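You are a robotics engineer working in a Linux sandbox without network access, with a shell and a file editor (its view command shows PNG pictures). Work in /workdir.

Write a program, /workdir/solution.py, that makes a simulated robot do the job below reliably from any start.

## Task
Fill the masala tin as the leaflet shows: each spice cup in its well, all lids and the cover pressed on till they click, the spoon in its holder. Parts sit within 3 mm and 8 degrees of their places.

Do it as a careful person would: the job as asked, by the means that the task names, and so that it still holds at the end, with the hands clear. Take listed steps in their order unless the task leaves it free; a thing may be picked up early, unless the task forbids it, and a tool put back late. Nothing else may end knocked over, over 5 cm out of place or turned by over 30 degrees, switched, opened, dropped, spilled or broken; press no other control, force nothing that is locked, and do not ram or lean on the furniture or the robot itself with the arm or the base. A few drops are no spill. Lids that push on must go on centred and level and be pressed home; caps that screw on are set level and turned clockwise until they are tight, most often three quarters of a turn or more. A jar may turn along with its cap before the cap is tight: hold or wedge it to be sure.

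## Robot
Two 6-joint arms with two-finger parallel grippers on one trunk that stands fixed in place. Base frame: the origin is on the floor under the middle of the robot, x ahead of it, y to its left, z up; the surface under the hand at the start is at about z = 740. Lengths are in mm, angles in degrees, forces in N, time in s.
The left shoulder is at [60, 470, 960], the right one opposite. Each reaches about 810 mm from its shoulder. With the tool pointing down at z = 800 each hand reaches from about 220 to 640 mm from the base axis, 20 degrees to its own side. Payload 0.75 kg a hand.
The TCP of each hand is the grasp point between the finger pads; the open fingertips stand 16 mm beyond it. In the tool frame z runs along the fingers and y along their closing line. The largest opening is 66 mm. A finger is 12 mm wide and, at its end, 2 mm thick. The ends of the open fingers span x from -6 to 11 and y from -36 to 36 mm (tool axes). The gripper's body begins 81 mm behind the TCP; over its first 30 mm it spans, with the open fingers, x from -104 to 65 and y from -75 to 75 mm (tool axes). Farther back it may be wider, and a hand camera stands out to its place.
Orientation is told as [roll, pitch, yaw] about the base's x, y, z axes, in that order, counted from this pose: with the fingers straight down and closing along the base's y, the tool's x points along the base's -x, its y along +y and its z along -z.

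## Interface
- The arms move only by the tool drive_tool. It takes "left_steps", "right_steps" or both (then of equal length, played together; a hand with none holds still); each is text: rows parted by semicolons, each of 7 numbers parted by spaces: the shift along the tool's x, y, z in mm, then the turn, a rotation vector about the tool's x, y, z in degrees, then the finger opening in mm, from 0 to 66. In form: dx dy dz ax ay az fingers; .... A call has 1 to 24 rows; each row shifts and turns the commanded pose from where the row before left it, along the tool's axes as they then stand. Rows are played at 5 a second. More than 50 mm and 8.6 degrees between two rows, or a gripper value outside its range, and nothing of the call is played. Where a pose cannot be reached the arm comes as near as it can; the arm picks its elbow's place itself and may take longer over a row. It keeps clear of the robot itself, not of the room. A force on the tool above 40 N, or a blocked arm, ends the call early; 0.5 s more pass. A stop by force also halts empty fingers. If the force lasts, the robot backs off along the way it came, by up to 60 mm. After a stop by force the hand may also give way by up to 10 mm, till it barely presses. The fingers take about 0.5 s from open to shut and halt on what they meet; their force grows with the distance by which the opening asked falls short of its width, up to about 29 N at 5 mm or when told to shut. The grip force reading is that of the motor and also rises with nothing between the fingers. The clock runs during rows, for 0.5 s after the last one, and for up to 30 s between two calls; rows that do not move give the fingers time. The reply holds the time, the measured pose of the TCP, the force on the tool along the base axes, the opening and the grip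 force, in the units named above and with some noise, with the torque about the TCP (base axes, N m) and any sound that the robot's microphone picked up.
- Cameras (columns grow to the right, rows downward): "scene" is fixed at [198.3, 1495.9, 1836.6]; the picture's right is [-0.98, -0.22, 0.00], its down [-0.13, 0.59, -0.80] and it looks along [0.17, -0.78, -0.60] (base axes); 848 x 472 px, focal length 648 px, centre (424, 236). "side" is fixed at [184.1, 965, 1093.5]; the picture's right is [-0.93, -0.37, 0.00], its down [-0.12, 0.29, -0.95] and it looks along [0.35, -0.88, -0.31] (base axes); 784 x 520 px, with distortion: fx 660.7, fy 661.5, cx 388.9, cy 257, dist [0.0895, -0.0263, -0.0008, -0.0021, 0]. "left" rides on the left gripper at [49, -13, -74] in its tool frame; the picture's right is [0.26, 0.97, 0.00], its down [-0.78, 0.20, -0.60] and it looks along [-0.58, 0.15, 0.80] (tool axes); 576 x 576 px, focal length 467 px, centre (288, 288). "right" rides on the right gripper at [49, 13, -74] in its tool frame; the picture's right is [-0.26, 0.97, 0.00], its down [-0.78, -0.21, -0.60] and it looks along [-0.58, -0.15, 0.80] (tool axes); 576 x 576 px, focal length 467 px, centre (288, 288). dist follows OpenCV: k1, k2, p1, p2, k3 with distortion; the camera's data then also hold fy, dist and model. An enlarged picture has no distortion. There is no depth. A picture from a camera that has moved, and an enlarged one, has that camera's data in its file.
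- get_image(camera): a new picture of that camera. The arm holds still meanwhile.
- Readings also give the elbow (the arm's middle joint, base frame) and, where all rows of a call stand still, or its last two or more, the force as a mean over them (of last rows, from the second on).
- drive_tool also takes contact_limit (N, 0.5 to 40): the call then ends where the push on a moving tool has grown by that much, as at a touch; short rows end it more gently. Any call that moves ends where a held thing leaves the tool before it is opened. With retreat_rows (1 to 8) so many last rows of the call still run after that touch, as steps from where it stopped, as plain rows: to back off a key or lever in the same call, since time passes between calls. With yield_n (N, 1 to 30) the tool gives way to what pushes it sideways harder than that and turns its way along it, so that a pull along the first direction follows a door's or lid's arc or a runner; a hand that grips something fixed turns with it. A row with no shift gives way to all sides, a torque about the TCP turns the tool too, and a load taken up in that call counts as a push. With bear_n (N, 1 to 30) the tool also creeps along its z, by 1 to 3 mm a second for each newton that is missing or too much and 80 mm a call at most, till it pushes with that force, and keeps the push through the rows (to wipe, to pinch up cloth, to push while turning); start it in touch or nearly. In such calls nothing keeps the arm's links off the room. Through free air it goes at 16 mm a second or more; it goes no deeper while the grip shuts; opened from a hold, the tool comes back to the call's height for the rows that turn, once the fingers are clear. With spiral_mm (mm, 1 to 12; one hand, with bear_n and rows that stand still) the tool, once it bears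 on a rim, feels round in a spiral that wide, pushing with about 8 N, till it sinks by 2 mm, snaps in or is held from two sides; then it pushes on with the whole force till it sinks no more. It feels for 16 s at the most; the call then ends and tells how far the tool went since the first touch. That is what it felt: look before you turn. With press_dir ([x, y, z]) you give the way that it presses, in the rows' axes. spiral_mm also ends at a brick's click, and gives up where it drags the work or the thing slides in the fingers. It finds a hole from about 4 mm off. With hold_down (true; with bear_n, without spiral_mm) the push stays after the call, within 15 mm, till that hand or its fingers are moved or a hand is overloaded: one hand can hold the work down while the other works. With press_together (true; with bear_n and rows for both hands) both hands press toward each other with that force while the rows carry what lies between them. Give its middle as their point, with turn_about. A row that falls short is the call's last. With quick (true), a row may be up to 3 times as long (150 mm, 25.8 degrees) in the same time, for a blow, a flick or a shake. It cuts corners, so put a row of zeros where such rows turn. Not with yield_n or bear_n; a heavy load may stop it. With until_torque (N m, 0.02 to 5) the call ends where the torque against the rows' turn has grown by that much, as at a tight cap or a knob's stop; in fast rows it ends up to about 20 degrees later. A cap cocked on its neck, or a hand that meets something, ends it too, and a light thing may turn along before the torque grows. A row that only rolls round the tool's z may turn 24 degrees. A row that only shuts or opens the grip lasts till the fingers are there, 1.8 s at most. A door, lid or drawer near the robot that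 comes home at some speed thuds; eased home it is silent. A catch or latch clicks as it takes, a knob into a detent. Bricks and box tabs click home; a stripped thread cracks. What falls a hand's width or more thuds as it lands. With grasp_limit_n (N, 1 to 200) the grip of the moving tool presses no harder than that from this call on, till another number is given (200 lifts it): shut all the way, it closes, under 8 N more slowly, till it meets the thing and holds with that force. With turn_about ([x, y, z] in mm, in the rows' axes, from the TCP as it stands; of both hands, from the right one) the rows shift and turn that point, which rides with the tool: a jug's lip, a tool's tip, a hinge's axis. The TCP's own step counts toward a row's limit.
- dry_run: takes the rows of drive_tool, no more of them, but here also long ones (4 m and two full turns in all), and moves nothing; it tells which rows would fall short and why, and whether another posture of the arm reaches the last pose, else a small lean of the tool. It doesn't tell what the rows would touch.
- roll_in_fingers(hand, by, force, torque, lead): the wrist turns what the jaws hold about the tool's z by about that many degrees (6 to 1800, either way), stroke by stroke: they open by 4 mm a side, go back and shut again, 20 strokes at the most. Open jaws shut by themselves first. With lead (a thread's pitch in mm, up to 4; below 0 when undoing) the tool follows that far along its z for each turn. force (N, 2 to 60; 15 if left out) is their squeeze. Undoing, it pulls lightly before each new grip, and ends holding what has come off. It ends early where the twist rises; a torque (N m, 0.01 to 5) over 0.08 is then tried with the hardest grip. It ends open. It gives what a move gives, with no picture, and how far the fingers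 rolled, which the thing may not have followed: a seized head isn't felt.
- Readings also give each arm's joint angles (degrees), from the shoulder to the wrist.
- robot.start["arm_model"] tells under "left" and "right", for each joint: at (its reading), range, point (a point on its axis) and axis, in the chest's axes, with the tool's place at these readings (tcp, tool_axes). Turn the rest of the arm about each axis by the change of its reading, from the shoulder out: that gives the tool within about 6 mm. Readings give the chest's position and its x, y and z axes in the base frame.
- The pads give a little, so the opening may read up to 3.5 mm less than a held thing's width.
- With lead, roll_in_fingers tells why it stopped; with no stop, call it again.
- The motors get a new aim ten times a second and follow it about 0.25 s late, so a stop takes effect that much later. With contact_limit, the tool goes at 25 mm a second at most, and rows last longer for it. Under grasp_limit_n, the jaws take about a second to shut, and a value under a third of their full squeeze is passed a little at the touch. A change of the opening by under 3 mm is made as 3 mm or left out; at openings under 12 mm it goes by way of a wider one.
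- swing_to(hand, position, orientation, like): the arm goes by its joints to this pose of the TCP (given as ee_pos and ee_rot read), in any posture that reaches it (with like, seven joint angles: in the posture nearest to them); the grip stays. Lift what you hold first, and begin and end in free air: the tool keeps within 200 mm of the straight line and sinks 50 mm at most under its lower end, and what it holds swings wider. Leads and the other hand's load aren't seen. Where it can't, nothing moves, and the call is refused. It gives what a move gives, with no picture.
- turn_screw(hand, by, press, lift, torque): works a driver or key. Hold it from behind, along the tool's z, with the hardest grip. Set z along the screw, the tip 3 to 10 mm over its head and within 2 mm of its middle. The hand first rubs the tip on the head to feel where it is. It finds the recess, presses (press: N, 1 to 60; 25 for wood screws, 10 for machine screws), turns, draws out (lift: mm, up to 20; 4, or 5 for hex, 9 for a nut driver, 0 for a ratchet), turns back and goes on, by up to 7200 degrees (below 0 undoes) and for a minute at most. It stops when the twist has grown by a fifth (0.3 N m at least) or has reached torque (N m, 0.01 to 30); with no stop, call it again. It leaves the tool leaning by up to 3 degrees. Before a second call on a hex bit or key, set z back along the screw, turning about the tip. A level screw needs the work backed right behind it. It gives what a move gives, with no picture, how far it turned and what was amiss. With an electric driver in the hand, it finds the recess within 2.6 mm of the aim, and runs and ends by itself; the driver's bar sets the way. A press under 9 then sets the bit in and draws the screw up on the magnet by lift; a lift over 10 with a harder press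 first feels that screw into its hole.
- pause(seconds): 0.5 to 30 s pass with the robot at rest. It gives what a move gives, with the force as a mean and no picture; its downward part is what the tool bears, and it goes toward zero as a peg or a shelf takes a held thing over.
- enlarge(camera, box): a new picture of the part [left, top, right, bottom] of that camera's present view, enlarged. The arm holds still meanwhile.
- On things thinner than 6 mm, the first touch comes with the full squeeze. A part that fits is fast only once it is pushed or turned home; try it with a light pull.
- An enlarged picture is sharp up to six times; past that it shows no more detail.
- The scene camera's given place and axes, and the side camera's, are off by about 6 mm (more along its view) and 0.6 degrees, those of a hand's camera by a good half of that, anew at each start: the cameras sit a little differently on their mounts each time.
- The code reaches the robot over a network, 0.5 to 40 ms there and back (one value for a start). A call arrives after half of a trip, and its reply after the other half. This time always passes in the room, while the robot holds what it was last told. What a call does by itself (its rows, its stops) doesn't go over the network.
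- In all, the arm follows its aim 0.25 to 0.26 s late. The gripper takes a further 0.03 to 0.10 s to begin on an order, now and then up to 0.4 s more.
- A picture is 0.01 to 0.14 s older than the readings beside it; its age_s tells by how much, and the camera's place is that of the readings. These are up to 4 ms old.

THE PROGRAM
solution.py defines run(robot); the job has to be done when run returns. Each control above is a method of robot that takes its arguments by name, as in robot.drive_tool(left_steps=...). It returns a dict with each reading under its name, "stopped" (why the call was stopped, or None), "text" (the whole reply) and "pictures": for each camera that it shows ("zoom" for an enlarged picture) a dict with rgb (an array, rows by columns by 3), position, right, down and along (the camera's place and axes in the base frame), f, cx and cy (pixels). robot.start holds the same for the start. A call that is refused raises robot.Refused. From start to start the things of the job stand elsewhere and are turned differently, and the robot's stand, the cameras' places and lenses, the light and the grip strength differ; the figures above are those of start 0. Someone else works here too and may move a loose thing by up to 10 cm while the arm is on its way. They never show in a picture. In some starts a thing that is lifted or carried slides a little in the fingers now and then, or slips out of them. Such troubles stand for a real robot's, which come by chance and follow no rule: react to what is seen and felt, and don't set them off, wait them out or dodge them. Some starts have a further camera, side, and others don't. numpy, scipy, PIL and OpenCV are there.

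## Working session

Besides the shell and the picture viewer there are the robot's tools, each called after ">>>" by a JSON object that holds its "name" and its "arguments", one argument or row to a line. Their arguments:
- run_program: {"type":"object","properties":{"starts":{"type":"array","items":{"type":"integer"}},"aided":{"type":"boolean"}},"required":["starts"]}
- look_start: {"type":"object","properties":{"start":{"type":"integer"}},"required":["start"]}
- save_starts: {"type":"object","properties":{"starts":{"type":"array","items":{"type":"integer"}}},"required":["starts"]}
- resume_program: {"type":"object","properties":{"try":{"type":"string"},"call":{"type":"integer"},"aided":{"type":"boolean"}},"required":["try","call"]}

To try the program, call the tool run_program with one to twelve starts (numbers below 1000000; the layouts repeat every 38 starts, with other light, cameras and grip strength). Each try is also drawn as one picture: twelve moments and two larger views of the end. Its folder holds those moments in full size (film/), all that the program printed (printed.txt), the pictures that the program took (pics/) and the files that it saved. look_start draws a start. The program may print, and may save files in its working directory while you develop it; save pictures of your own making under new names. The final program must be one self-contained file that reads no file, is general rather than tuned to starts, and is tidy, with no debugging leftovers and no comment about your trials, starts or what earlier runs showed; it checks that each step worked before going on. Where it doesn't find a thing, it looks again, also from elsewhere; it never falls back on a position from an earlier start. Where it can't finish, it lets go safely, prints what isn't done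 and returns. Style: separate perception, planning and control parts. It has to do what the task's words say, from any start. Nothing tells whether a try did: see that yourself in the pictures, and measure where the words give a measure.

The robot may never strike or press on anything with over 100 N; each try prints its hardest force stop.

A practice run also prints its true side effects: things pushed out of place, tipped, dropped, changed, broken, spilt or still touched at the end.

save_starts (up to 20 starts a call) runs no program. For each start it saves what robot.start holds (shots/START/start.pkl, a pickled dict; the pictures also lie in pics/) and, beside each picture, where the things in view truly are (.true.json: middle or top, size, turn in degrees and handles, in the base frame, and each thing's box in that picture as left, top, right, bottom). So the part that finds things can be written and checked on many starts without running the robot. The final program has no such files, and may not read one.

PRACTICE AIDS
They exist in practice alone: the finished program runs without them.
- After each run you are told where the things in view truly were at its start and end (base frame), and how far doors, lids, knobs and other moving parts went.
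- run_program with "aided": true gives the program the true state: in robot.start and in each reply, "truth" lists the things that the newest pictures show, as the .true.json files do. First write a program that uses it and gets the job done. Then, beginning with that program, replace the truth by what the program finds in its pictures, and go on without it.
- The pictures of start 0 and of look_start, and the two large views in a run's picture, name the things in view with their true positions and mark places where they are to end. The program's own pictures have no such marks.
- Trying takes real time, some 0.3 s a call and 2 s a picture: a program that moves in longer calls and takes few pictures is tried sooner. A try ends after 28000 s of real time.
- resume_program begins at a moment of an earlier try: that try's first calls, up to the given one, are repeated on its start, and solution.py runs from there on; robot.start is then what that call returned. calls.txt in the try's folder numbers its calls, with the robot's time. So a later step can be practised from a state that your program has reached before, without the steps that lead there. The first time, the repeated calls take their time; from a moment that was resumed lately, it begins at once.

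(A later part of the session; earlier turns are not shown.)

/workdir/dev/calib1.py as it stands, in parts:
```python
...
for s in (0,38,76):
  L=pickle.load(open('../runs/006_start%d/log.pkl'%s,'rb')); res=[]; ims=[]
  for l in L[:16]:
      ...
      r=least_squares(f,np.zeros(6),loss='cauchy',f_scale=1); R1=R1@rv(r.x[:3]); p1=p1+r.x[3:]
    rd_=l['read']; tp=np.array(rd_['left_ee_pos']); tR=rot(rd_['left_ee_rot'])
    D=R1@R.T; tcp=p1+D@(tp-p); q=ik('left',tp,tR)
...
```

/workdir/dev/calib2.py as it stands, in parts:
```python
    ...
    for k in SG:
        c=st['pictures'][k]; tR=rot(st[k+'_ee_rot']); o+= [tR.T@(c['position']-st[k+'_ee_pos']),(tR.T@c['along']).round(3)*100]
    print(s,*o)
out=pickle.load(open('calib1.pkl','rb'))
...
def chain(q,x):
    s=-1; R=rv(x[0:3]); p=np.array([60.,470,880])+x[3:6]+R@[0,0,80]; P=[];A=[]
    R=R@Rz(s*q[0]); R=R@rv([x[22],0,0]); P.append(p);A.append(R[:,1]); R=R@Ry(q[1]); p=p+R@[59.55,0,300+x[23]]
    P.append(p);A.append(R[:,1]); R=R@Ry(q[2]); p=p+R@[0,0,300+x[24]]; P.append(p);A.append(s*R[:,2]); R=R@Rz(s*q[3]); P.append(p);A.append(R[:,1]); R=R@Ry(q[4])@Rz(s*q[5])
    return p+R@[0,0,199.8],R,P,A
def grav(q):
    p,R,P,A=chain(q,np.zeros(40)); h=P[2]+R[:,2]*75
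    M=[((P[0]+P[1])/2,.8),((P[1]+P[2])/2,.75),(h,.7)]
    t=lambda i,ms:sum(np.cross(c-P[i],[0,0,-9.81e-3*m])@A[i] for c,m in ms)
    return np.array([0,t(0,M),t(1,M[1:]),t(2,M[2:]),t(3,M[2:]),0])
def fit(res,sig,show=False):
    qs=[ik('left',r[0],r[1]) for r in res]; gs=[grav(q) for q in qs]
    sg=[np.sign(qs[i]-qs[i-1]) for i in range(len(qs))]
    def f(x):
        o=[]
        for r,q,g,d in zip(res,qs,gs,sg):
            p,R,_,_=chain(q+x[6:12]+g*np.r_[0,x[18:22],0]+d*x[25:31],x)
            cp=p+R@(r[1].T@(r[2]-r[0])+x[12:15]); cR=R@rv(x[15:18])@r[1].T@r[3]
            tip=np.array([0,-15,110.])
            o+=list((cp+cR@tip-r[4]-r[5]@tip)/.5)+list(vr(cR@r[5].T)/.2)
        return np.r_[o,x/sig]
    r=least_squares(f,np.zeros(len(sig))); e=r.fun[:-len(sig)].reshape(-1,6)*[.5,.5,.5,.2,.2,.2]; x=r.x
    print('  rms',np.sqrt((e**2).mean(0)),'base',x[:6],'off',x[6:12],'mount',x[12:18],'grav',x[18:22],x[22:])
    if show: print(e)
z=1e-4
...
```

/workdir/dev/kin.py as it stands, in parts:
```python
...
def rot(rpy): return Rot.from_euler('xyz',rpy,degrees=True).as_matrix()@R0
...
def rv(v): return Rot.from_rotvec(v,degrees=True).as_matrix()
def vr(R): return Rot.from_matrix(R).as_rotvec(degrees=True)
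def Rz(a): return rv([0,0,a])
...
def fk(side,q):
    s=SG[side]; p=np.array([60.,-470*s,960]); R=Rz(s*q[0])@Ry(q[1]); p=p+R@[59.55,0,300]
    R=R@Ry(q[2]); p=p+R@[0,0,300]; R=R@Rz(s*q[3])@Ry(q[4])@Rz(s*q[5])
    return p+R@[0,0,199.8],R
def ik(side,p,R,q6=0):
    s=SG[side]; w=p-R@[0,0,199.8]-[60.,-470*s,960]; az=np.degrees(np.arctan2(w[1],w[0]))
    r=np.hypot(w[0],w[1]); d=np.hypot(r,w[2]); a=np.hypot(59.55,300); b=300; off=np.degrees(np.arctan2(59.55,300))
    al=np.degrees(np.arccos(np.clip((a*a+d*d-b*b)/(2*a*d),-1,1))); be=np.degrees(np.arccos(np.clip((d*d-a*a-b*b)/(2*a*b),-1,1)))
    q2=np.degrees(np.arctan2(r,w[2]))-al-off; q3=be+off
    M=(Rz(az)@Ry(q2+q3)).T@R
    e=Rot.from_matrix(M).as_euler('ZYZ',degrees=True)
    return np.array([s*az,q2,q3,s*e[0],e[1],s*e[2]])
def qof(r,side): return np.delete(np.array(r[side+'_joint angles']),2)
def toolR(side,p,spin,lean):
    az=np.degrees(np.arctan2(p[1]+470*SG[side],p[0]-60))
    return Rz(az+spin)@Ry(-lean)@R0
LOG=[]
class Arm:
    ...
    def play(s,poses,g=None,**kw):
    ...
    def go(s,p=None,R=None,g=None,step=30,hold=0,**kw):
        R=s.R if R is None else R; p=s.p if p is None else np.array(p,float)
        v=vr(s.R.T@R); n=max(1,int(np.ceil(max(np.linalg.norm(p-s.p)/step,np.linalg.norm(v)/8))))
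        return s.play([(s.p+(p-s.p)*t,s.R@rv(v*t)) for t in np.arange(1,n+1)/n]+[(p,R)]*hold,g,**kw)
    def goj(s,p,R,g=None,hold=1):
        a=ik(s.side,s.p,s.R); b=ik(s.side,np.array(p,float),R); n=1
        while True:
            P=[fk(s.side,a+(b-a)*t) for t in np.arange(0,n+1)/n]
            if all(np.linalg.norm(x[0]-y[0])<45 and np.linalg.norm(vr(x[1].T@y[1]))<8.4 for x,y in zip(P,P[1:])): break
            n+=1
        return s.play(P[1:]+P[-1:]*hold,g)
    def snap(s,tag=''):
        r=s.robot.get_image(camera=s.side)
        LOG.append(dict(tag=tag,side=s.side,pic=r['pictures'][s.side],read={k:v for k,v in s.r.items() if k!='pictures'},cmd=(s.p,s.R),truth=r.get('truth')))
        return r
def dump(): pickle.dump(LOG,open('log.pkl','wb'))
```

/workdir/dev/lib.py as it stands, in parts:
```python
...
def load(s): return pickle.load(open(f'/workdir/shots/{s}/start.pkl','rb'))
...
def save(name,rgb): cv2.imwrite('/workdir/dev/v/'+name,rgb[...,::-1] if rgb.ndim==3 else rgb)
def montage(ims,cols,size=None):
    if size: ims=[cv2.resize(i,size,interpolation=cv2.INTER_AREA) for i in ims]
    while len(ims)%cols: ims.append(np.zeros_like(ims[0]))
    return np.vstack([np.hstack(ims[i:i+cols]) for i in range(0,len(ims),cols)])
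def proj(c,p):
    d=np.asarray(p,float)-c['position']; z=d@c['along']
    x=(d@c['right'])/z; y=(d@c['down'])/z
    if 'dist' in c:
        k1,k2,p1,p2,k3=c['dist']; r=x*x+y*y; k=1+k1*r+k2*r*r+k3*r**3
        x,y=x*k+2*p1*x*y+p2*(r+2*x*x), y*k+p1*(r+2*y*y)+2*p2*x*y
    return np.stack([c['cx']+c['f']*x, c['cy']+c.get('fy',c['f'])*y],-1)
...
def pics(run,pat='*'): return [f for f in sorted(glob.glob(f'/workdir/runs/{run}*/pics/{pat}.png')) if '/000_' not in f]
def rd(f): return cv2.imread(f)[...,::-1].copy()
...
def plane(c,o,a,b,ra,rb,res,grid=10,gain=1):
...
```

View /workdir/dev/v/z.png

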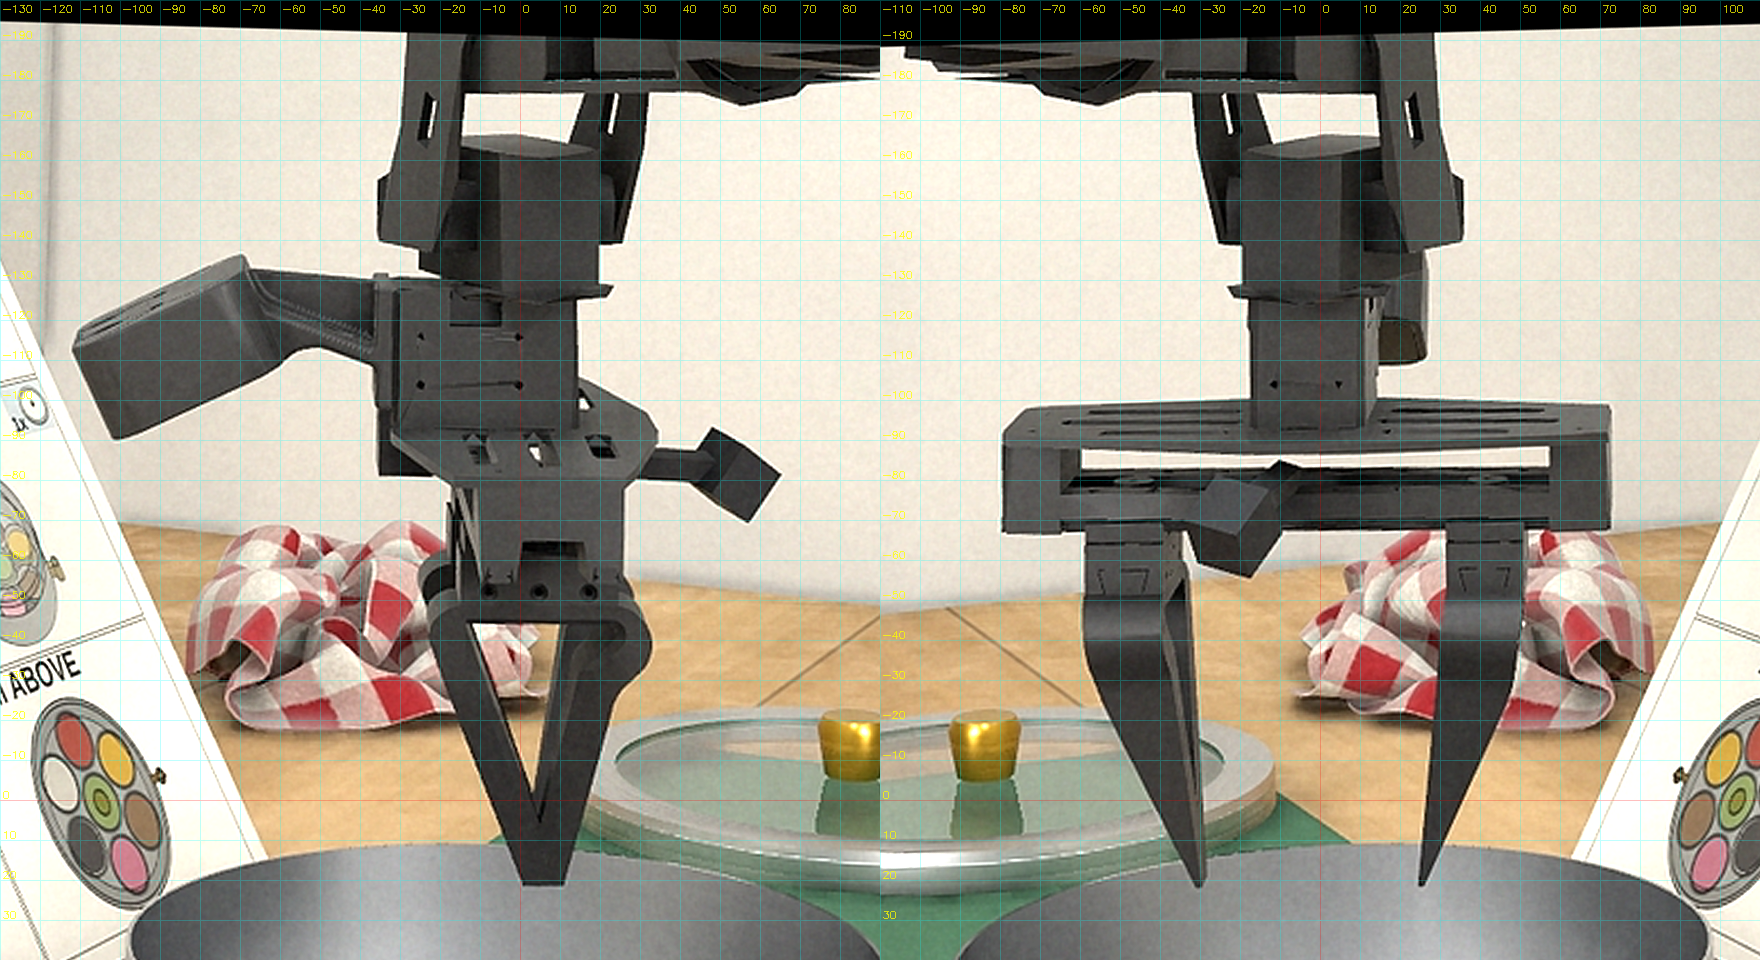

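```bash
cd /workdir/dev; cat > tin1.py <<'E'
import io,contextlib
src=open('calib2.py').read().split("z=1e-4")[0].replace("    if show: print(e)","    return x")
with contextlib.redirect_stdout(io.StringIO()): exec(src)
from scipy.ndimage import map_coordinates as mc
from scipy.optimize import minimize
z=1e-4
def camR(c): 
    M=np.stack([c['right'],c['down'],c['along']],1); u,s,v=np.linalg.svd(M); return u@v
s=76
x=fit(out[s],np.array([3]*3+[20]*3+[3]*6+[3]*3+[.4]*3+[.05]*4+[z]*9))
L=pickle.load(open('../runs/006_start%d/log.pkl'%s,'rb')); C=[]
for l in L[16:21]:
    c=dict(l['pic']); tp=np.array(l['read']['left_ee_pos']); tR=rot(l['read']['left_ee_rot']); q=ik('left',tp,tR)
    p,R,_,_=chain(q+x[6:12]+grav(q)*np.r_[0,x[18:22],0],x)
    cp=p+R@(tR.T@(c['position']-tp)+x[12:15]); cR=R@rv(x[15:18])@tR.T@camR(c)
    c.update(position=cp,right=cR[:,0],down=cR[:,1],along=cR[:,2]); C.append(c)
pickle.dump(C,open('tinC.pkl','wb'))
X,Y=np.meshgrid(np.arange(430,590,.3),np.arange(-30,130,.3)); 
E=[]
for c in C:
    g=cv2.GaussianBlur(c['rgb'].mean(2).astype('f4'),(0,0),1); E.append(np.minimum(np.abs(cv2.Laplacian(g,-1)),3))
for zz in np.arange(742,770,1.):
    W=[cv2.remap(e,*(proj(c,np.stack([X,Y,X*0+zz],-1)).astype('f4')-.5).transpose(2,0,1),1) for c,e in zip(C,E)]
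    W=[cv2.GaussianBlur(w,(0,0),1.5)-cv2.GaussianBlur(w,(0,0),10) for w in W]
    print(zz,np.array([(W[0]*W[i]).mean()*100 for i in (2,3,4)]))
save('z.png',montage([plane(c,[510,48.5,756],np.array([1,0,0]),np.array([0,-1,0]),(-105,105),(-105,105),.25) for c in (C[0],C[3])],2))
E
python3 tin1.py
```

```text
  rms [0.3  0.34 0.27 0.14 0.12 0.07] base [-0.01  0.2   0.29 -5.38  1.77  0.32] off [-0.29 -0.05 -0.27  1.75 -0.79 -1.73] mount [ 3.44 -2.09 -5.9   0.18 -0.18  0.06] grav [ 0.01 -0.    0.    0.  ] [-0.  0.  0.  0.  0.  0. -0. -0.  0.]
742.0 [-0.89  0.05  0.58]
743.0 [-0.78  0.06  0.61]
744.0 [-0.65 -0.04  0.5 ]
745.0 [-0.52 -0.19  0.23]
746.0 [-0.29 -0.26 -0.09]
747.0 [ 0.13 -0.1  -0.31]
748.0 [ 0.76  0.34 -0.28]
749.0 [1.71 1.02 0.03]
750.0 [3.   1.87 0.53]
751.0 [4.56 2.8  1.17]
752.0 [6.1  3.71 1.83]
753.0 [7.28 4.43 2.3 ]
754.0 [7.89 4.76 2.42]
755.0 [7.79 4.6  2.16]
756.0 [7.02 4.04 1.71]
757.0 [5.74 3.2  1.24]
758.0 [4.19 2.19 0.81]
759.0 [2.56 1.24 0.5 ]
760.0 [1.12 0.45 0.34]
761.0 [ 0.03 -0.09  0.3 ]
762.0 [-0.67 -0.39  0.24]
763.0 [-1.02 -0.47  0.09]
764.0 [-1.11 -0.44 -0.04]
765.0 [-1.05 -0.33 -0.11]
766.0 [-0.87 -0.2  -0.11]
767.0 [-0.65 -0.09 -0.01]
768.0 [-0.45 -0.01  0.09]
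769.0 [-0.3   0.02  0.12]
```

View /workdir/dev/v/z.png

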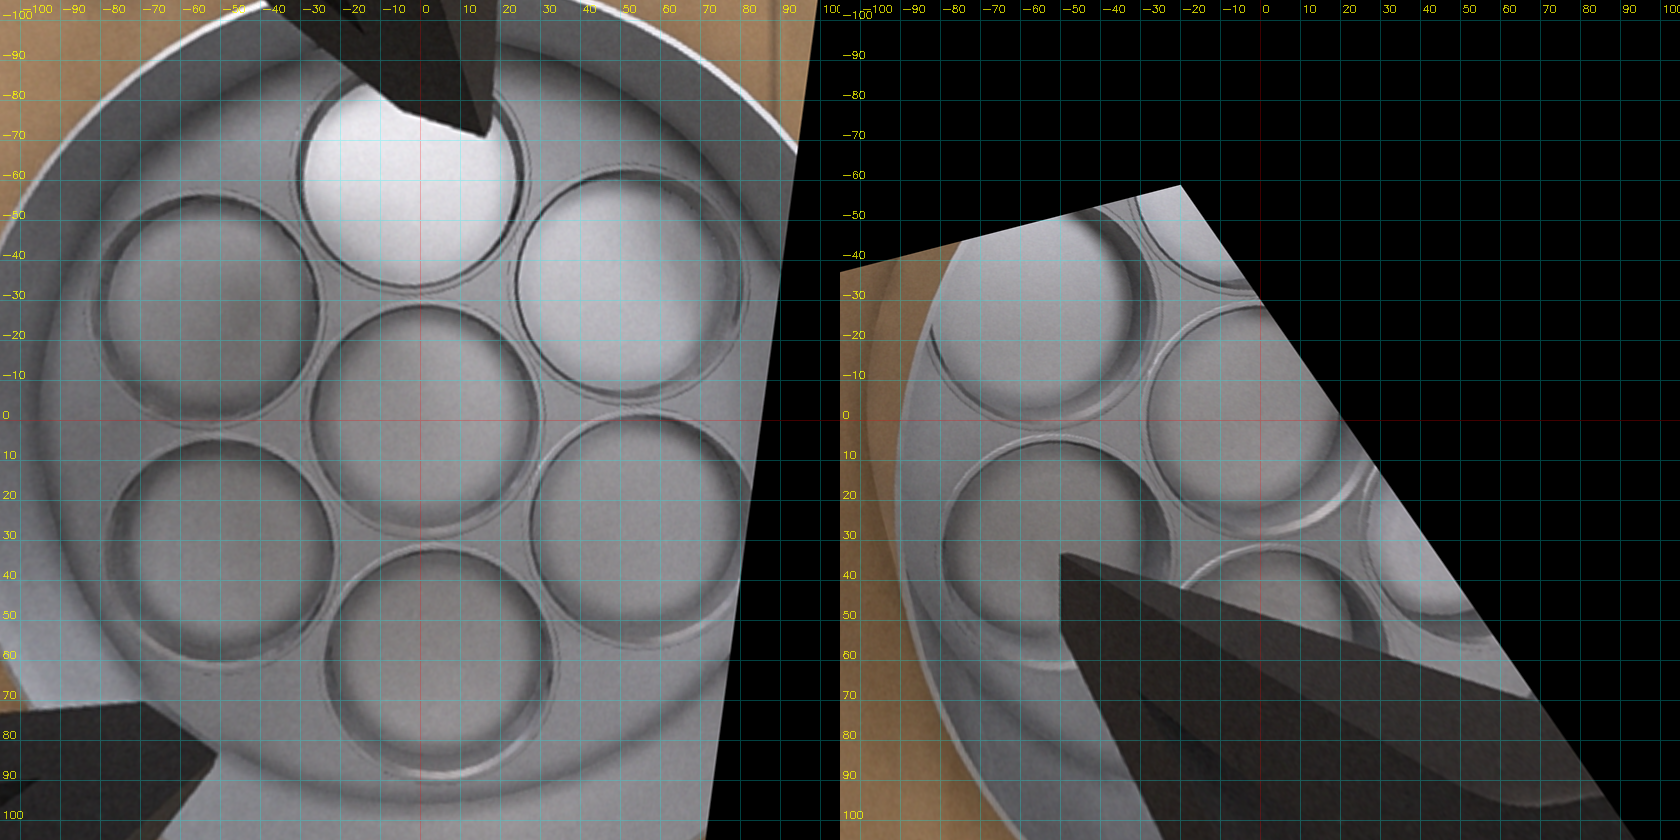

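```bash
cd /workdir; cat >> dev/kin.py <<'E'
def prj(c,p):
    d=np.array(p)-c['position']; z=d@c['along']
    return np.array([c['cx']+c['f']*(d@c['right'])/z, c['cy']+c['f']*(d@c['down'])/z]),z
def zoom(robot,name,c,p,half,tag=''):
    u,z=prj(c,p); h=max(c['f']*half/z,c['rgb'].shape[0]/12.)
    try:
        r=robot.enlarge(camera=name,box=[float(u[0]-h),float(u[1]-h),float(u[0]+h),float(u[1]+h)]); LOG.append(dict(tag='zoom'+tag,side=name,pic=r['pictures']['zoom']))
    except robot.Refused as e: print('refused',e)
def find(T,n): return [t for t in T if n in t['name']]
def tinc(T):
    t=find(T,'round')[0]; return np.array(t['centre'])-Rz(t['yaw'])@[13,0,32],t['yaw']
E
cat dev/kin.py > solution.py; cat >> solution.py <<'E'
def run(robot):
    L=Arm(robot,'left'); Rr=Arm(robot,'right'); T=robot.start['truth']; c,yaw=tinc(T); hold=c+Rz(yaw)@[114,0,40]
    p=[430,-330,880]; Rr.goj(p,toolR('right',p,0,0),hold=2); Rr.snap()
    p=[520,-330,930]; Rr.goj(p,toolR('right',p,160,-25),hold=2); Rr.snap()
    p=[400,-330,830]; Rr.goj(p,toolR('right',p,0,30),hold=2); Rr.snap()
    p=[300,-400,1000]; Rr.goj(p,toolR('right',p,0,0))
    p=[490,240,830]; L.goj(np.add(p,[0,0,60]),toolR('left',p,20,35)); L.goj(p,toolR('left',p,20,35),hold=2); c=L.snap()['pictures']['left']; zoom(robot,'left',c,[581,230,787],50)
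    p=[575,310,830]; L.goj(np.add(p,[0,0,40]),toolR('left',p,-70,35)); L.goj(p,toolR('left',p,-70,35),hold=2); c=L.snap()['pictures']['left']; zoom(robot,'left',c,[581,230,787],50); zoom(robot,'left',c,hold,45)
    p=[590,230,880]; L.goj(np.add(p,[0,0,40]),toolR('left',p,-160,-30)); L.goj(p,toolR('left',p,-160,-30),hold=2); c=L.snap()['pictures']['left']; zoom(robot,'left',c,[581,230,810],25)
    p=[620,55,860]; L.goj(p,toolR('left',p,-160,-35),hold=2); c=L.snap()['pictures']['left']; zoom(robot,'left',c,hold,25)
    p=[560,100,950]; L.goj(p,toolR('left',p,-160,-35))
    p=[560,30,900]; L.goj(p,toolR('left',p,20,30),hold=2); c=L.snap()['pictures']['left']
    for b in ([130,200,290,360],[280,200,440,360],[200,120,360,280],[200,300,360,460]): robot.enlarge(camera='left',box=b)
    p=[560,400,800]; L.goj(np.add(p,[0,0,100]),toolR('left',p,0,35)); L.goj(p,toolR('left',p,0,35),hold=2); c=L.snap()['pictures']['left']; zoom(robot,'left',c,[600,400,759],35)
    L.go(L.p+[0,0,100])
    rng=np.random.default_rng(0); D=[]
    for p,le in (([330,330,860],0),([520,250,860],0),([600,200,870],10)):
        R=toolR('left',p,20,le); L.goj(p,R); q0=ik('left',L.p,L.R)
        for i in range(30):
            q=q0+rng.uniform(-1,1,6)*[1,2,2,1.2,1.2,1.2]; h=int(rng.integers(1,4)); 
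            r=L.play([fk('left',q)]*h); D.append((q,h,r['left_ee_pos'],r['left_ee_rot'],qof(r,'left'),r['left_wrist_force'],r['left_torque']))
    pickle.dump(D,open('ident.pkl','wb'))
    dump()
E
```

```text
(no output)
```

>>> {"name": "run_program", "arguments": {
  "starts": [76],
  "aided": true
}}

```text
start 76: the program ran to its end; ended at 131 s after 128 calls; force stops 0; side effects: none; picture: runs/007_start76/film.png
truly, at the start (base frame, mm): round spice tin middle [523.0, 49.0, 772.0], turned 3.0 degrees; cardamom cup middle [413.0, 315.0, 766.0], turned -90.0 degrees; turmeric cup middle [292.0, 197.0, 766.0], turned -93.0 degrees; chilli cup middle [501.0, 431.0, 766.0], turned 91.0 degrees; rock salt cup middle [324.0, 497.0, 758.0], turned -2.0 degrees; mustard seed cup middle [413.0, 230.0, 766.0], turned -90.0 degrees; rose petal cup middle [329.0, 315.0, 766.0], turned -90.0 degrees; cumin cup middle [413.0, 400.0, 766.0], turned -90.0 degrees; brass spice spoon middle [581.0, 230.0, 787.0], turned -90.0 degrees; clear cup lid middle [507.0, 333.0, 759.0], turned -145.0 degrees; clear cup lid middle [500.0, 250.0, 759.0], turned -98.0 degrees; clear cup lid middle [600.0, 400.0, 759.0], turned -30.0 degrees; clear cup lid middle [735.0, 305.0, 751.0], turned -92.0 degrees; clear cup lid middle [344.0, -137.0, 757.0], turned -158.0 degrees; clear cup lid middle [297.0, -273.0, 759.0], turned 11.0 degrees; clear cup lid middle [285.0, -385.0, 758.0], turned -120.0 degrees
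truly, at the end (base frame, mm): round spice tin middle [523.0, 49.0, 772.0], turned 3.0 degrees; cardamom cup middle [413.0, 315.0, 766.0], turned -90.0 degrees; turmeric cup middle [292.0, 197.0, 766.0], turned -93.0 degrees; chilli cup middle [501.0, 431.0, 766.0], turned 91.0 degrees; rock salt cup middle [324.0, 497.0, 758.0], turned -2.0 degrees; mustard seed cup middle [413.0, 230.0, 766.0], turned -90.0 degrees; rose petal cup middle [329.0, 315.0, 766.0], turned -90.0 degrees; cumin cup middle [413.0, 400.0, 766.0], turned -90.0 degrees; brass spice spoon middle [581.0, 230.0, 787.0], turned -90.0 degrees; clear cup lid middle [507.0, 333.0, 759.0], turned -145.0 degrees; clear cup lid middle [500.0, 250.0, 759.0], turned -98.0 degrees; clear cup lid middle [600.0, 400.0, 759.0], turned -30.0 degrees; clear cup lid middle [735.0, 305.0, 751.0], turned -92.0 degrees; clear cup lid middle [344.0, -137.0, 757.0], turned -158.0 degrees; clear cup lid middle [297.0, -273.0, 759.0], turned 11.0 degrees; clear cup lid middle [285.0, -385.0, 758.0], turned -120.0 degrees
 [599.7 206.3 858. ] err [ 0.3 -0.5 -5.3] dq [ 0.05  1.32 -1.62 -0.02  1.14 -0.06] F [10.3, -5.7, 0.4] w 66.1 None []
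116.2 left cmd [603.4 202.  863.4] err [ 0.   2.2 -5.2] dq [-0.17  0.71 -0.43 -0.05  0.38 -0.34] F [-9.5, 4.9, -2.9] w 66.1 None []
116.9 left cmd [599.4 195.6 859.2] err [1.3 1.9 0.4] dq [-0.1   0.68 -1.46 -0.27  1.24 -0.25] F [-8.5, 5.1, -0.6] w 66.1 None []
117.7 left cmd [599.3 197.3 871.9] err [ -1.   -0.9 -12.4] dq [ 0.29  1.86 -1.29 -0.4   0.78 -0.22] F [2.4, -2.0, -3.4] w 66.1 None []
118.6 left cmd [601.  198.3 869.9] err [ -0.5  -0.6 -10.2] dq [-0.    1.5  -1.13  0.1   0.69 -0.35] F [11.3, -5.6, -1.0] w 66.1 None []
119.5 left cmd [597.3 194.3 873.3] err [ -0.7  -0.1 -13.9] dq [ 0.02  2.04 -1.43 -0.03  0.87 -0.21] F [16.4, -9.9, -1.5] w 66.1 None []
120.2 left cmd [599.2 195.9 857.2] err [1.  1.7 1.4] dq [-0.11  0.3  -0.81 -0.1   0.84  0.28] F [-13.8, 6.9, -0.7] w 66.1 None []
121.0 left cmd [585.7 195.5 842.9] err [4.1 1.8 3.9] dq [-0.3   0.38 -1.41 -0.22  0.66 -0.48] F [3.8, -1.7, 2.1] w 66.1 None []
121.9 left cmd [599.5 203.7 853. ] err [-0.5  1.1 -1.3] dq [ 0.05  0.33 -0.52 -0.33  0.7   0.08] F [-6.6, 3.8, -0.1] w 66.1 None []
122.6 left cmd [608.8 204.7 875.5] err [ -3.7   1.1 -17.9] dq [-0.05  1.87 -0.44  0.4   0.66 -0.51] F [0.3, -0.2, -3.4] w 66.1 None []
123.5 left cmd [596.7 201.4 860.7] err [ 1.5  1.  -7.8] dq [-0.1   1.2  -0.8  -0.17  0.04 -0.28] F [11.1, -5.8, -0.5] w 66.1 None []
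124.2 left cmd [608.2 202.1 891.8] err [ -2.6   0.8 -18.9] dq [ 0.03  2.06 -0.46  0.09  0.67 -0.05] F [1.2, -0.3, -3.0] w 66.1 None []
125.4 left cmd [595.4 192.8 877.2] err [-0.2  0.7 -9.2] dq [ 0.01  1.2  -0.7  -0.3   0.37  0.06] F [3.3, -2.3, -1.3] w 66.1 None []
126.1 left cmd [598.6 202.3 858.6] err [ 2.1 -0.4  5.1] dq [ 0.08 -0.15 -0.74 -0.43  0.33 -0.26] F [-4.5, 2.8, 1.1] w 66.1 None []
126.8 left cmd [605.3 200.3 869.2] err [-2.3  0.2 -4. ] dq [ 0.18  0.47 -0.12 -0.14  0.65 -0.2 ] F [-9.1, 5.3, -0.5] w 66.1 None []
128.0 left cmd [596.7 203.1 856.2] err [1.6 0.6 1.5] dq [-0.19  0.36 -1.05  0.12  0.74 -0.27] F [3.9, -2.6, 1.2] w 66.1 None []
128.7 left cmd [599.9 203.6 877.4] err [ -1.7   2.  -16.8] dq [-0.12  1.81 -0.49  0.08  0.4  -0.62] F [5.2, -1.9, -3.9] w 66.1 None []
129.6 left cmd [605.  206.2 882. ] err [ -2.4   0.1 -12.1] dq [ 0.11  1.15  0.04 -0.15  0.18 -0.28] F [-2.7, 2.3, -3.2] w 66.1 None []
130.5 left cmd [596.7 202.9 859.6] err [3.  1.  6.3] dq [-0.18  0.11 -1.31  0.03  0.9  -0.45] F [2.6, -0.5, 3.3] w 66.1 None []
```

```bash
cd /workdir/dev; head -18 ../runs/007*/printed.txt; python3 -c "
from lib import *
f=pics('007'); print([x[-12:] for x in f])
save('z.png',montage([rd(x) for x in f[:12]],4,(480,480)))
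save('z2.png',montage([rd(x) for x in f[12:]],4,(480,480)))
"
```

```text
2.6 right cmd [ 430. -330.  880.] err [ 0.3  1.  -5.5] dq [-0.23  1.17 -0.49  0.8   0.23 -0.5 ] F [8.2, 3.4, -2.0] w 66.1 None []
7.4 right cmd [ 520. -330.  930.] err [ -4.1  -1.9 -11.7] dq [-0.34  0.85  0.78  1.13 -0.21 -0.17] F [0.8, 0.0, -4.8] w 66.1 None []
12.3 right cmd [ 400. -330.  830.] err [ 0.7  1.  -2.4] dq [-0.08  0.66 -0.35  5.3   0.09 -4.9 ] F [5.5, 2.7, -2.1] w 66.1 None []
14.5 right cmd [ 300. -400. 1000.] err [-2.6  1.3 -5. ] dq [-0.26  0.17  0.81  0.9  -0.38 -0.9 ] F [-0.3, 0.5, -4.5] w 66.1 None []
16.4 left cmd [490. 240. 890.] err [ 2.4 -2.1  6. ] dq [ 0.17 -0.22 -0.78 -0.06  0.74  0.03] F [1.4, -1.5, 3.2] w 66.1 None []
17.8 left cmd [490. 240. 830.] err [ 2.7 -0.7  5.7] dq [ 0.17 -0.48 -0.3  -0.72  0.52  0.79] F [-0.4, -1.6, 2.3] w 66.1 None []
22.1 left cmd [575. 310. 870.] err [-0.1  0.4  0.6] dq [-0.01 -0.26  0.16 -0.31 -0.14  0.37] F [-8.7, 1.0, 0.7] w 66.1 None []
23.3 left cmd [575. 310. 830.] err [ 2.2 -0.1  5.3] dq [-0.01 -0.35 -0.44 -0.17  0.19  0.2 ] F [1.5, 0.1, 3.6] w 66.1 None []
26.9 left cmd [590. 230. 920.] err [  0.7   0.4 -10.4] dq [-0.17  1.29 -0.55  0.3   0.33 -0.35] F [9.7, -4.9, -1.3] w 66.1 None []
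28.0 left cmd [590. 230. 880.] err [2.8 0.2 6.1] dq [-0.17 -0.15 -0.7   0.11  0.44 -0.36] F [2.1, 0.1, 3.0] w 66.1 None []
30.0 left cmd [620.  55. 860.] err [ 1.  -0.9  0.7] dq [ 0.05  1.   -2.19 -0.11  1.33 -0.5 ] F [-12.7, 11.1, 0.1] w 66.1 None []
31.4 left cmd [560. 100. 950.] err [  2.8   1.2 -13.4] dq [-0.16  1.76 -0.99 -0.33  0.64 -0.23] F [10.6, -9.0, -0.5] w 66.1 None []
36.7 left cmd [560.  30. 900.] err [ 2.   2.7 -1.1] dq [-0.27  0.39 -0.55 -0.12  0.65 -0.41] F [-7.5, 8.1, -1.1] w 66.1 None []
39.4 left cmd [560. 400. 900.] err [ 0.3  0.2 -7.2] dq [-0.17  0.99 -0.34  0.7   0.25 -0.7 ] F [7.8, -2.2, -2.6] w 66.1 None []
40.9 left cmd [560. 400. 800.] err [3.4 0.1 6. ] dq [-0.17 -0.49 -0.42  2.8   0.32 -2.8 ] F [1.4, -1.1, 3.1] w 66.1 None []
42.3 left cmd [560. 400. 900.] err [ -4.    0.2 -11.4] dq [-0.17  0.89  0.66  1.   -0.25 -1.  ] F [-0.7, -0.9, -4.3] w 66.1 None []
44.2 left cmd [330. 330. 860.] err [ 3.5 -0.3 -0.2] dq [-0.11  0.62 -0.65 -0.2   0.13 -0.  ] F [6.6, -3.0, -3.4] w 66.1 None []
45.2 left cmd [340.9 326.1 872.5] err [-2.   1.9 -4.1] dq [-0.08  0.54  0.29 -0.04 -0.02  0.01] F [0.1, 0.9, -5.5] w 66.1 None []
['02_right.png', '05_right.png', '07_right.png', '012_left.png', '013_zoom.png', '017_left.png', '018_zoom.png', '019_zoom.png', '023_left.png', '024_zoom.png', '026_left.png', '027_zoom.png', '031_left.png', '032_zoom.png', '033_zoom.png', '034_zoom.png', '035_zoom.png', '038_left.png', '039_zoom.png']
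```

View /workdir/dev/v/z.png

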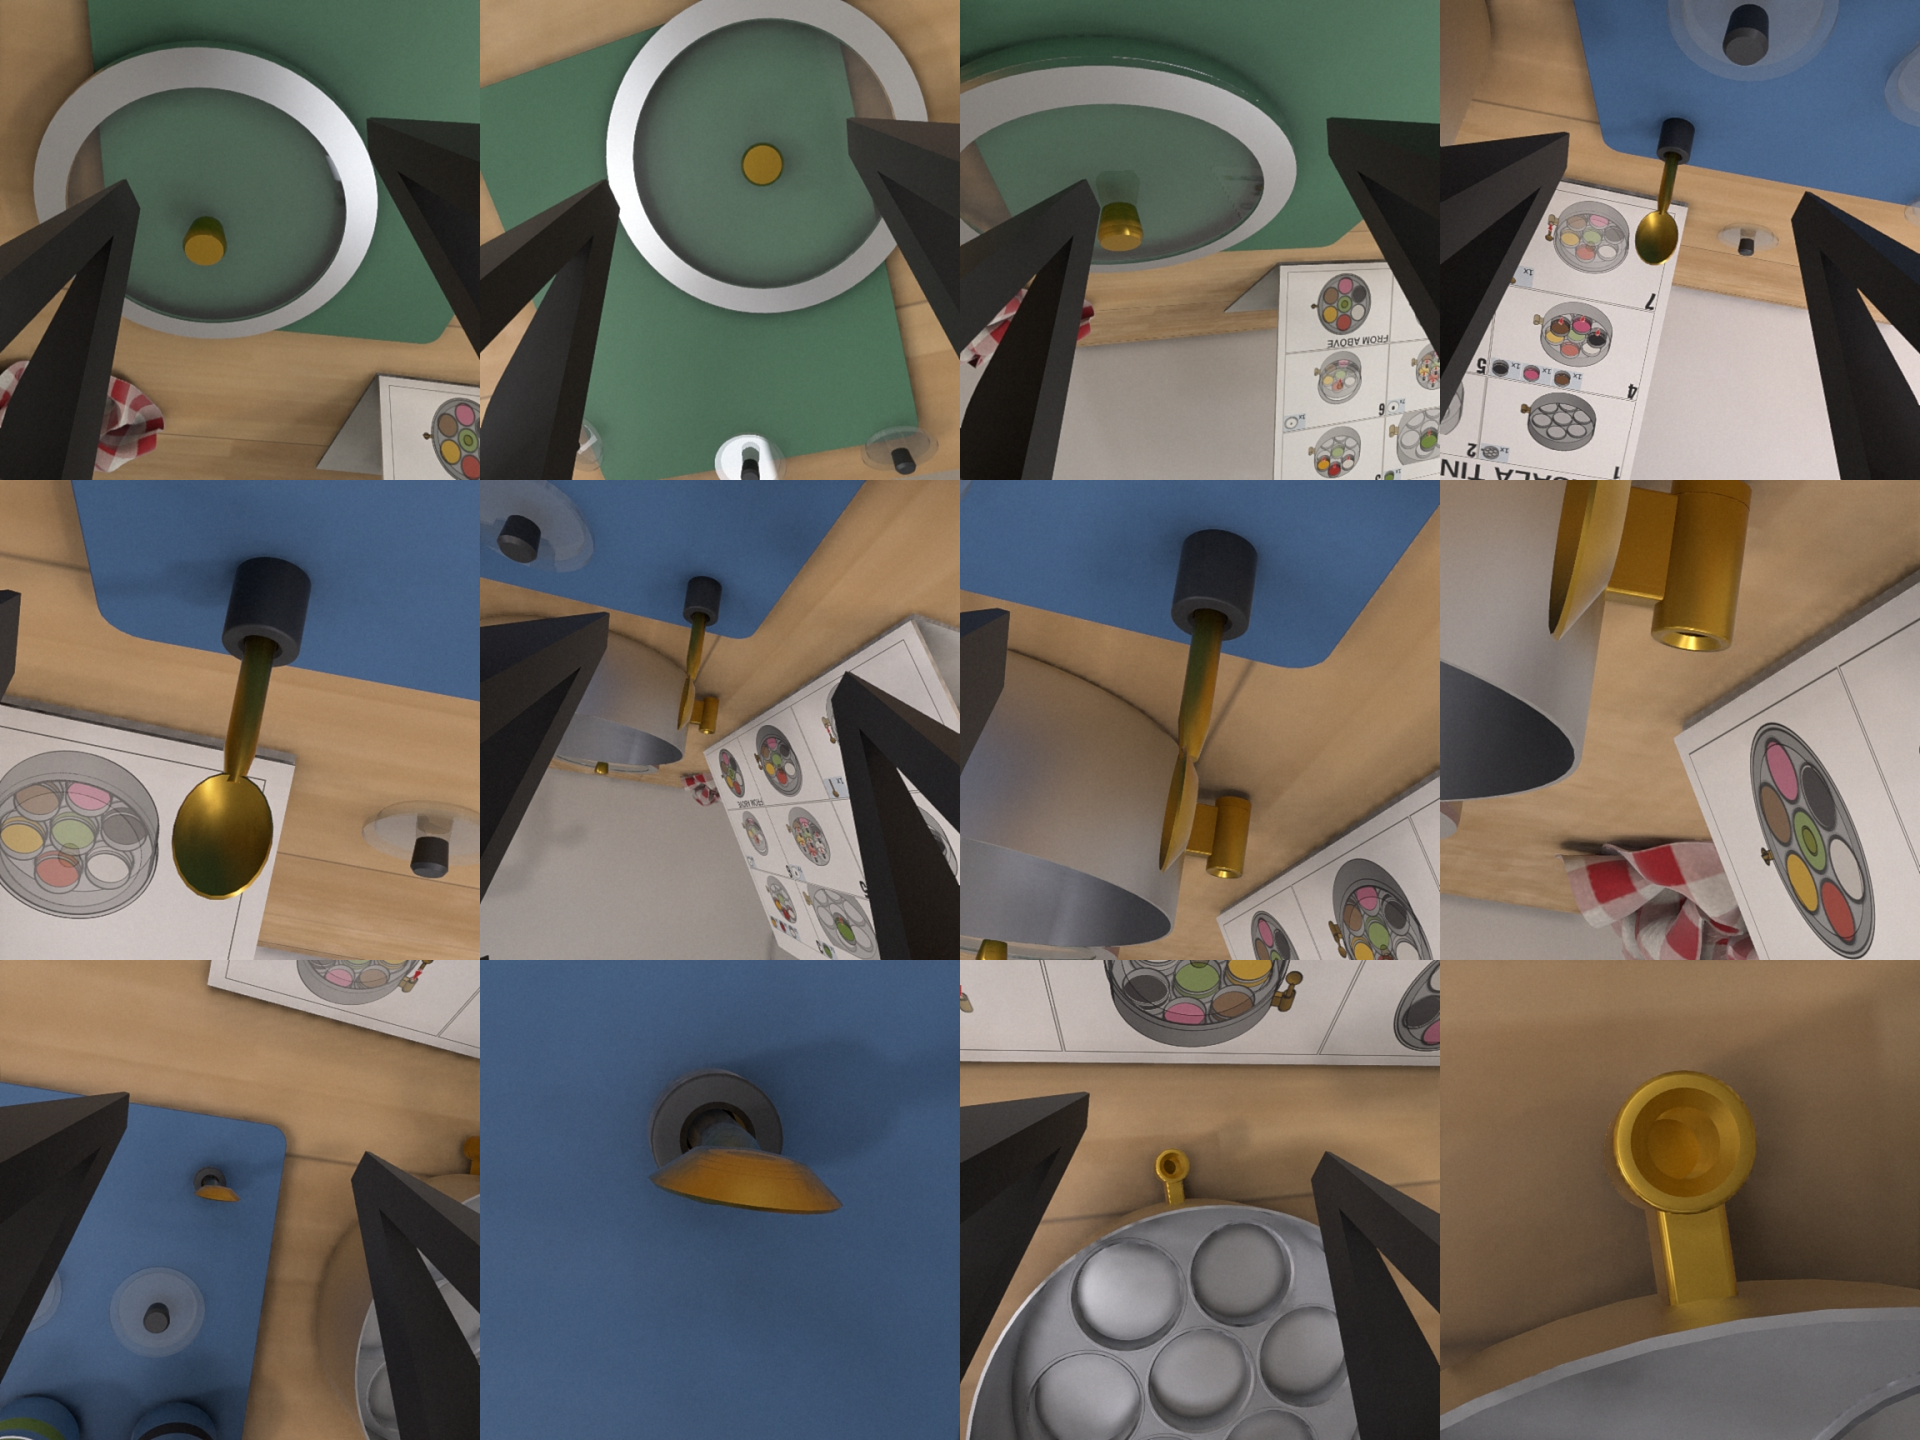

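View /workdir/dev/v/z2.png

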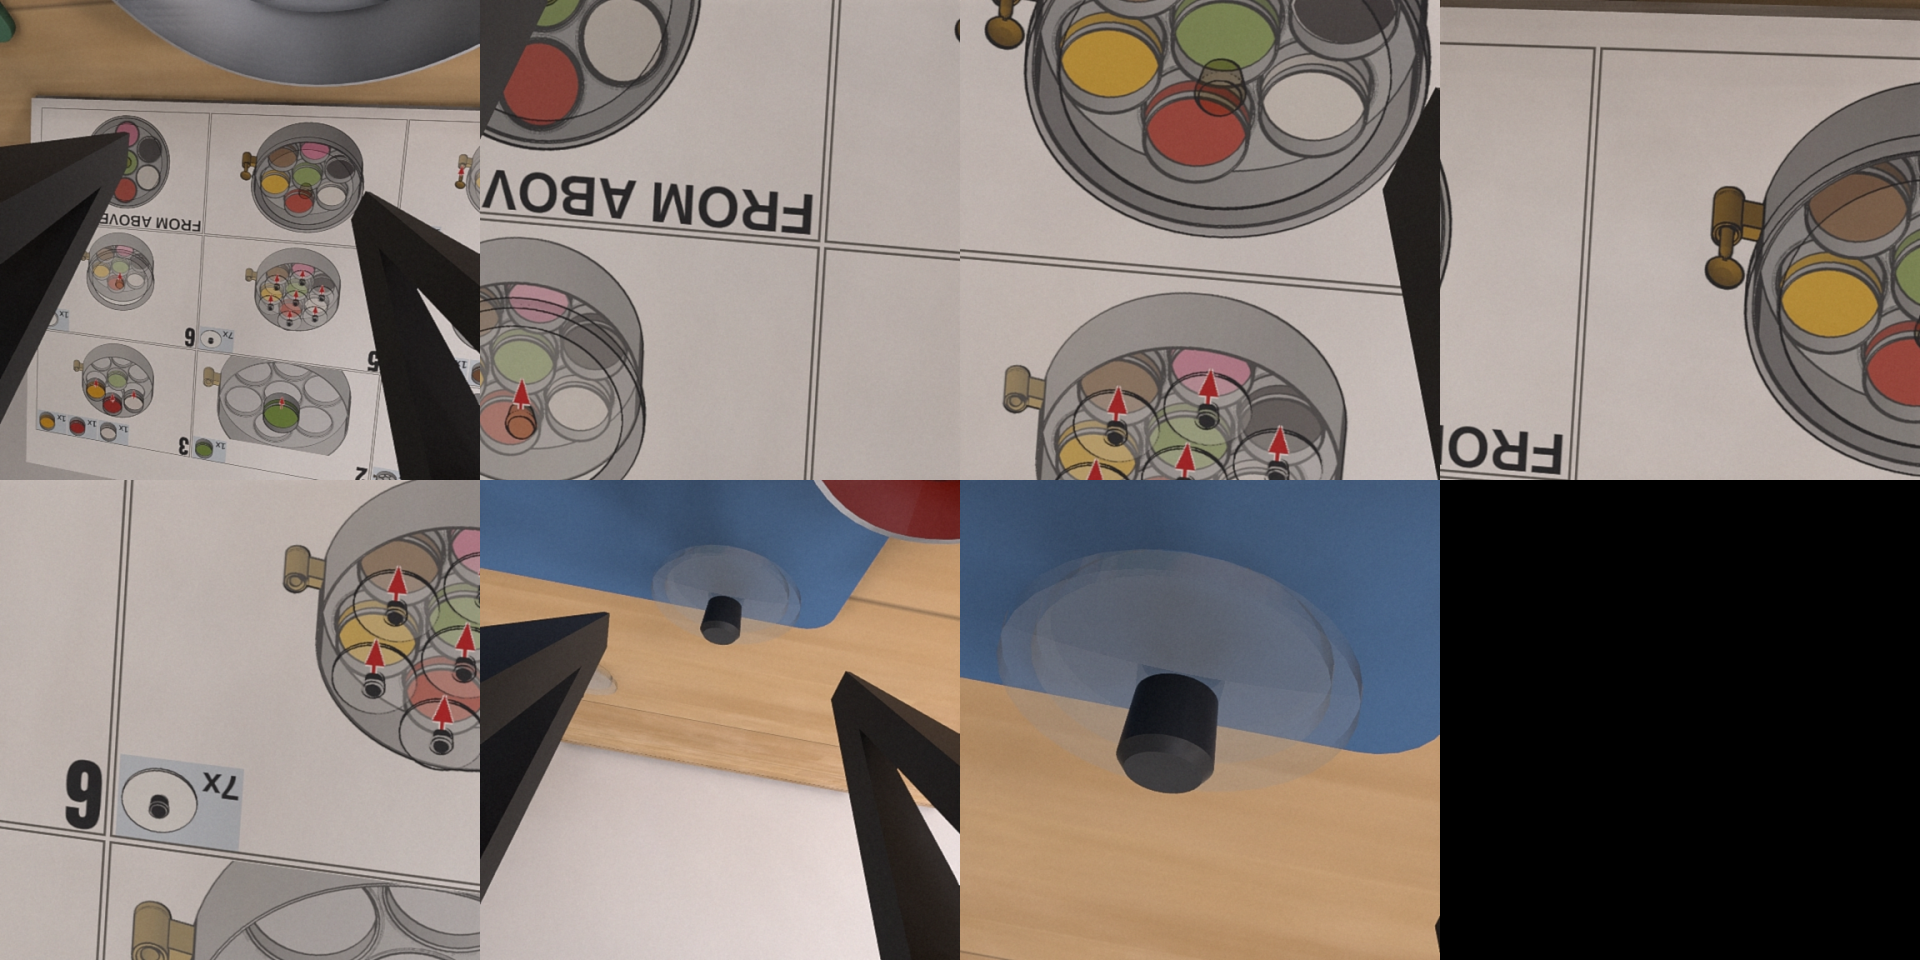

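```bash
cd /workdir/dev; cat > id1.py <<'E'
from lib import *; from kin import *
D=pickle.load(open('../runs/007_start76/ident.pkl','rb'))
def jac(side,q):
    p,R=fk(side,q); J=[]
    for j in range(6):
        d=np.zeros(6); d[j]=.01; p2,R2=fk(side,q+d); J.append(np.r_[(p2-p)/1000/np.radians(.01),vr(R2@R.T)/.01])
    return np.array(J).T
import matplotlib; matplotlib.use('Agg'); import matplotlib.pyplot as plt
fig,ax=plt.subplots(3,6,figsize=(20,11))
for k in range(3):
    d=D[k*30:k*30+30]; qc=np.array([x[0] for x in d]); qm=np.array([ik('left',np.array(x[2]),rot(x[3])) for x in d]); qj=np.array([x[4] for x in d])
    print((qm-qj).mean(0),(qm-qj).std(0))
    tau=np.array([jac('left',x[4]).T@np.r_[x[5],x[6]] for x in d]); e=qj-qc; mv=np.diff(qj,axis=0)
    for j in range(6):
        ax[0,j].plot(mv[:,j],e[1:,j],'o'); ax[1,j].plot(e[:,j],tau[:,j],'o'); ax[2,j].plot(qc[1:,j]-qj[:-1,j],e[1:,j],'o')
for a in ax.flat: a.grid()
plt.tight_layout(); plt.savefig('v/z.png',dpi=80)
E
python3 id1.py
```

```text
Traceback (most recent call last):
  File "/workdir/dev/id1.py", line 8, in <module>
    import matplotlib; matplotlib.use('Agg'); import matplotlib.pyplot as plt
    ^^^^^^^^^^^^^^^^^
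ModuleNotFoundError: No module named 'matplotlib'
```

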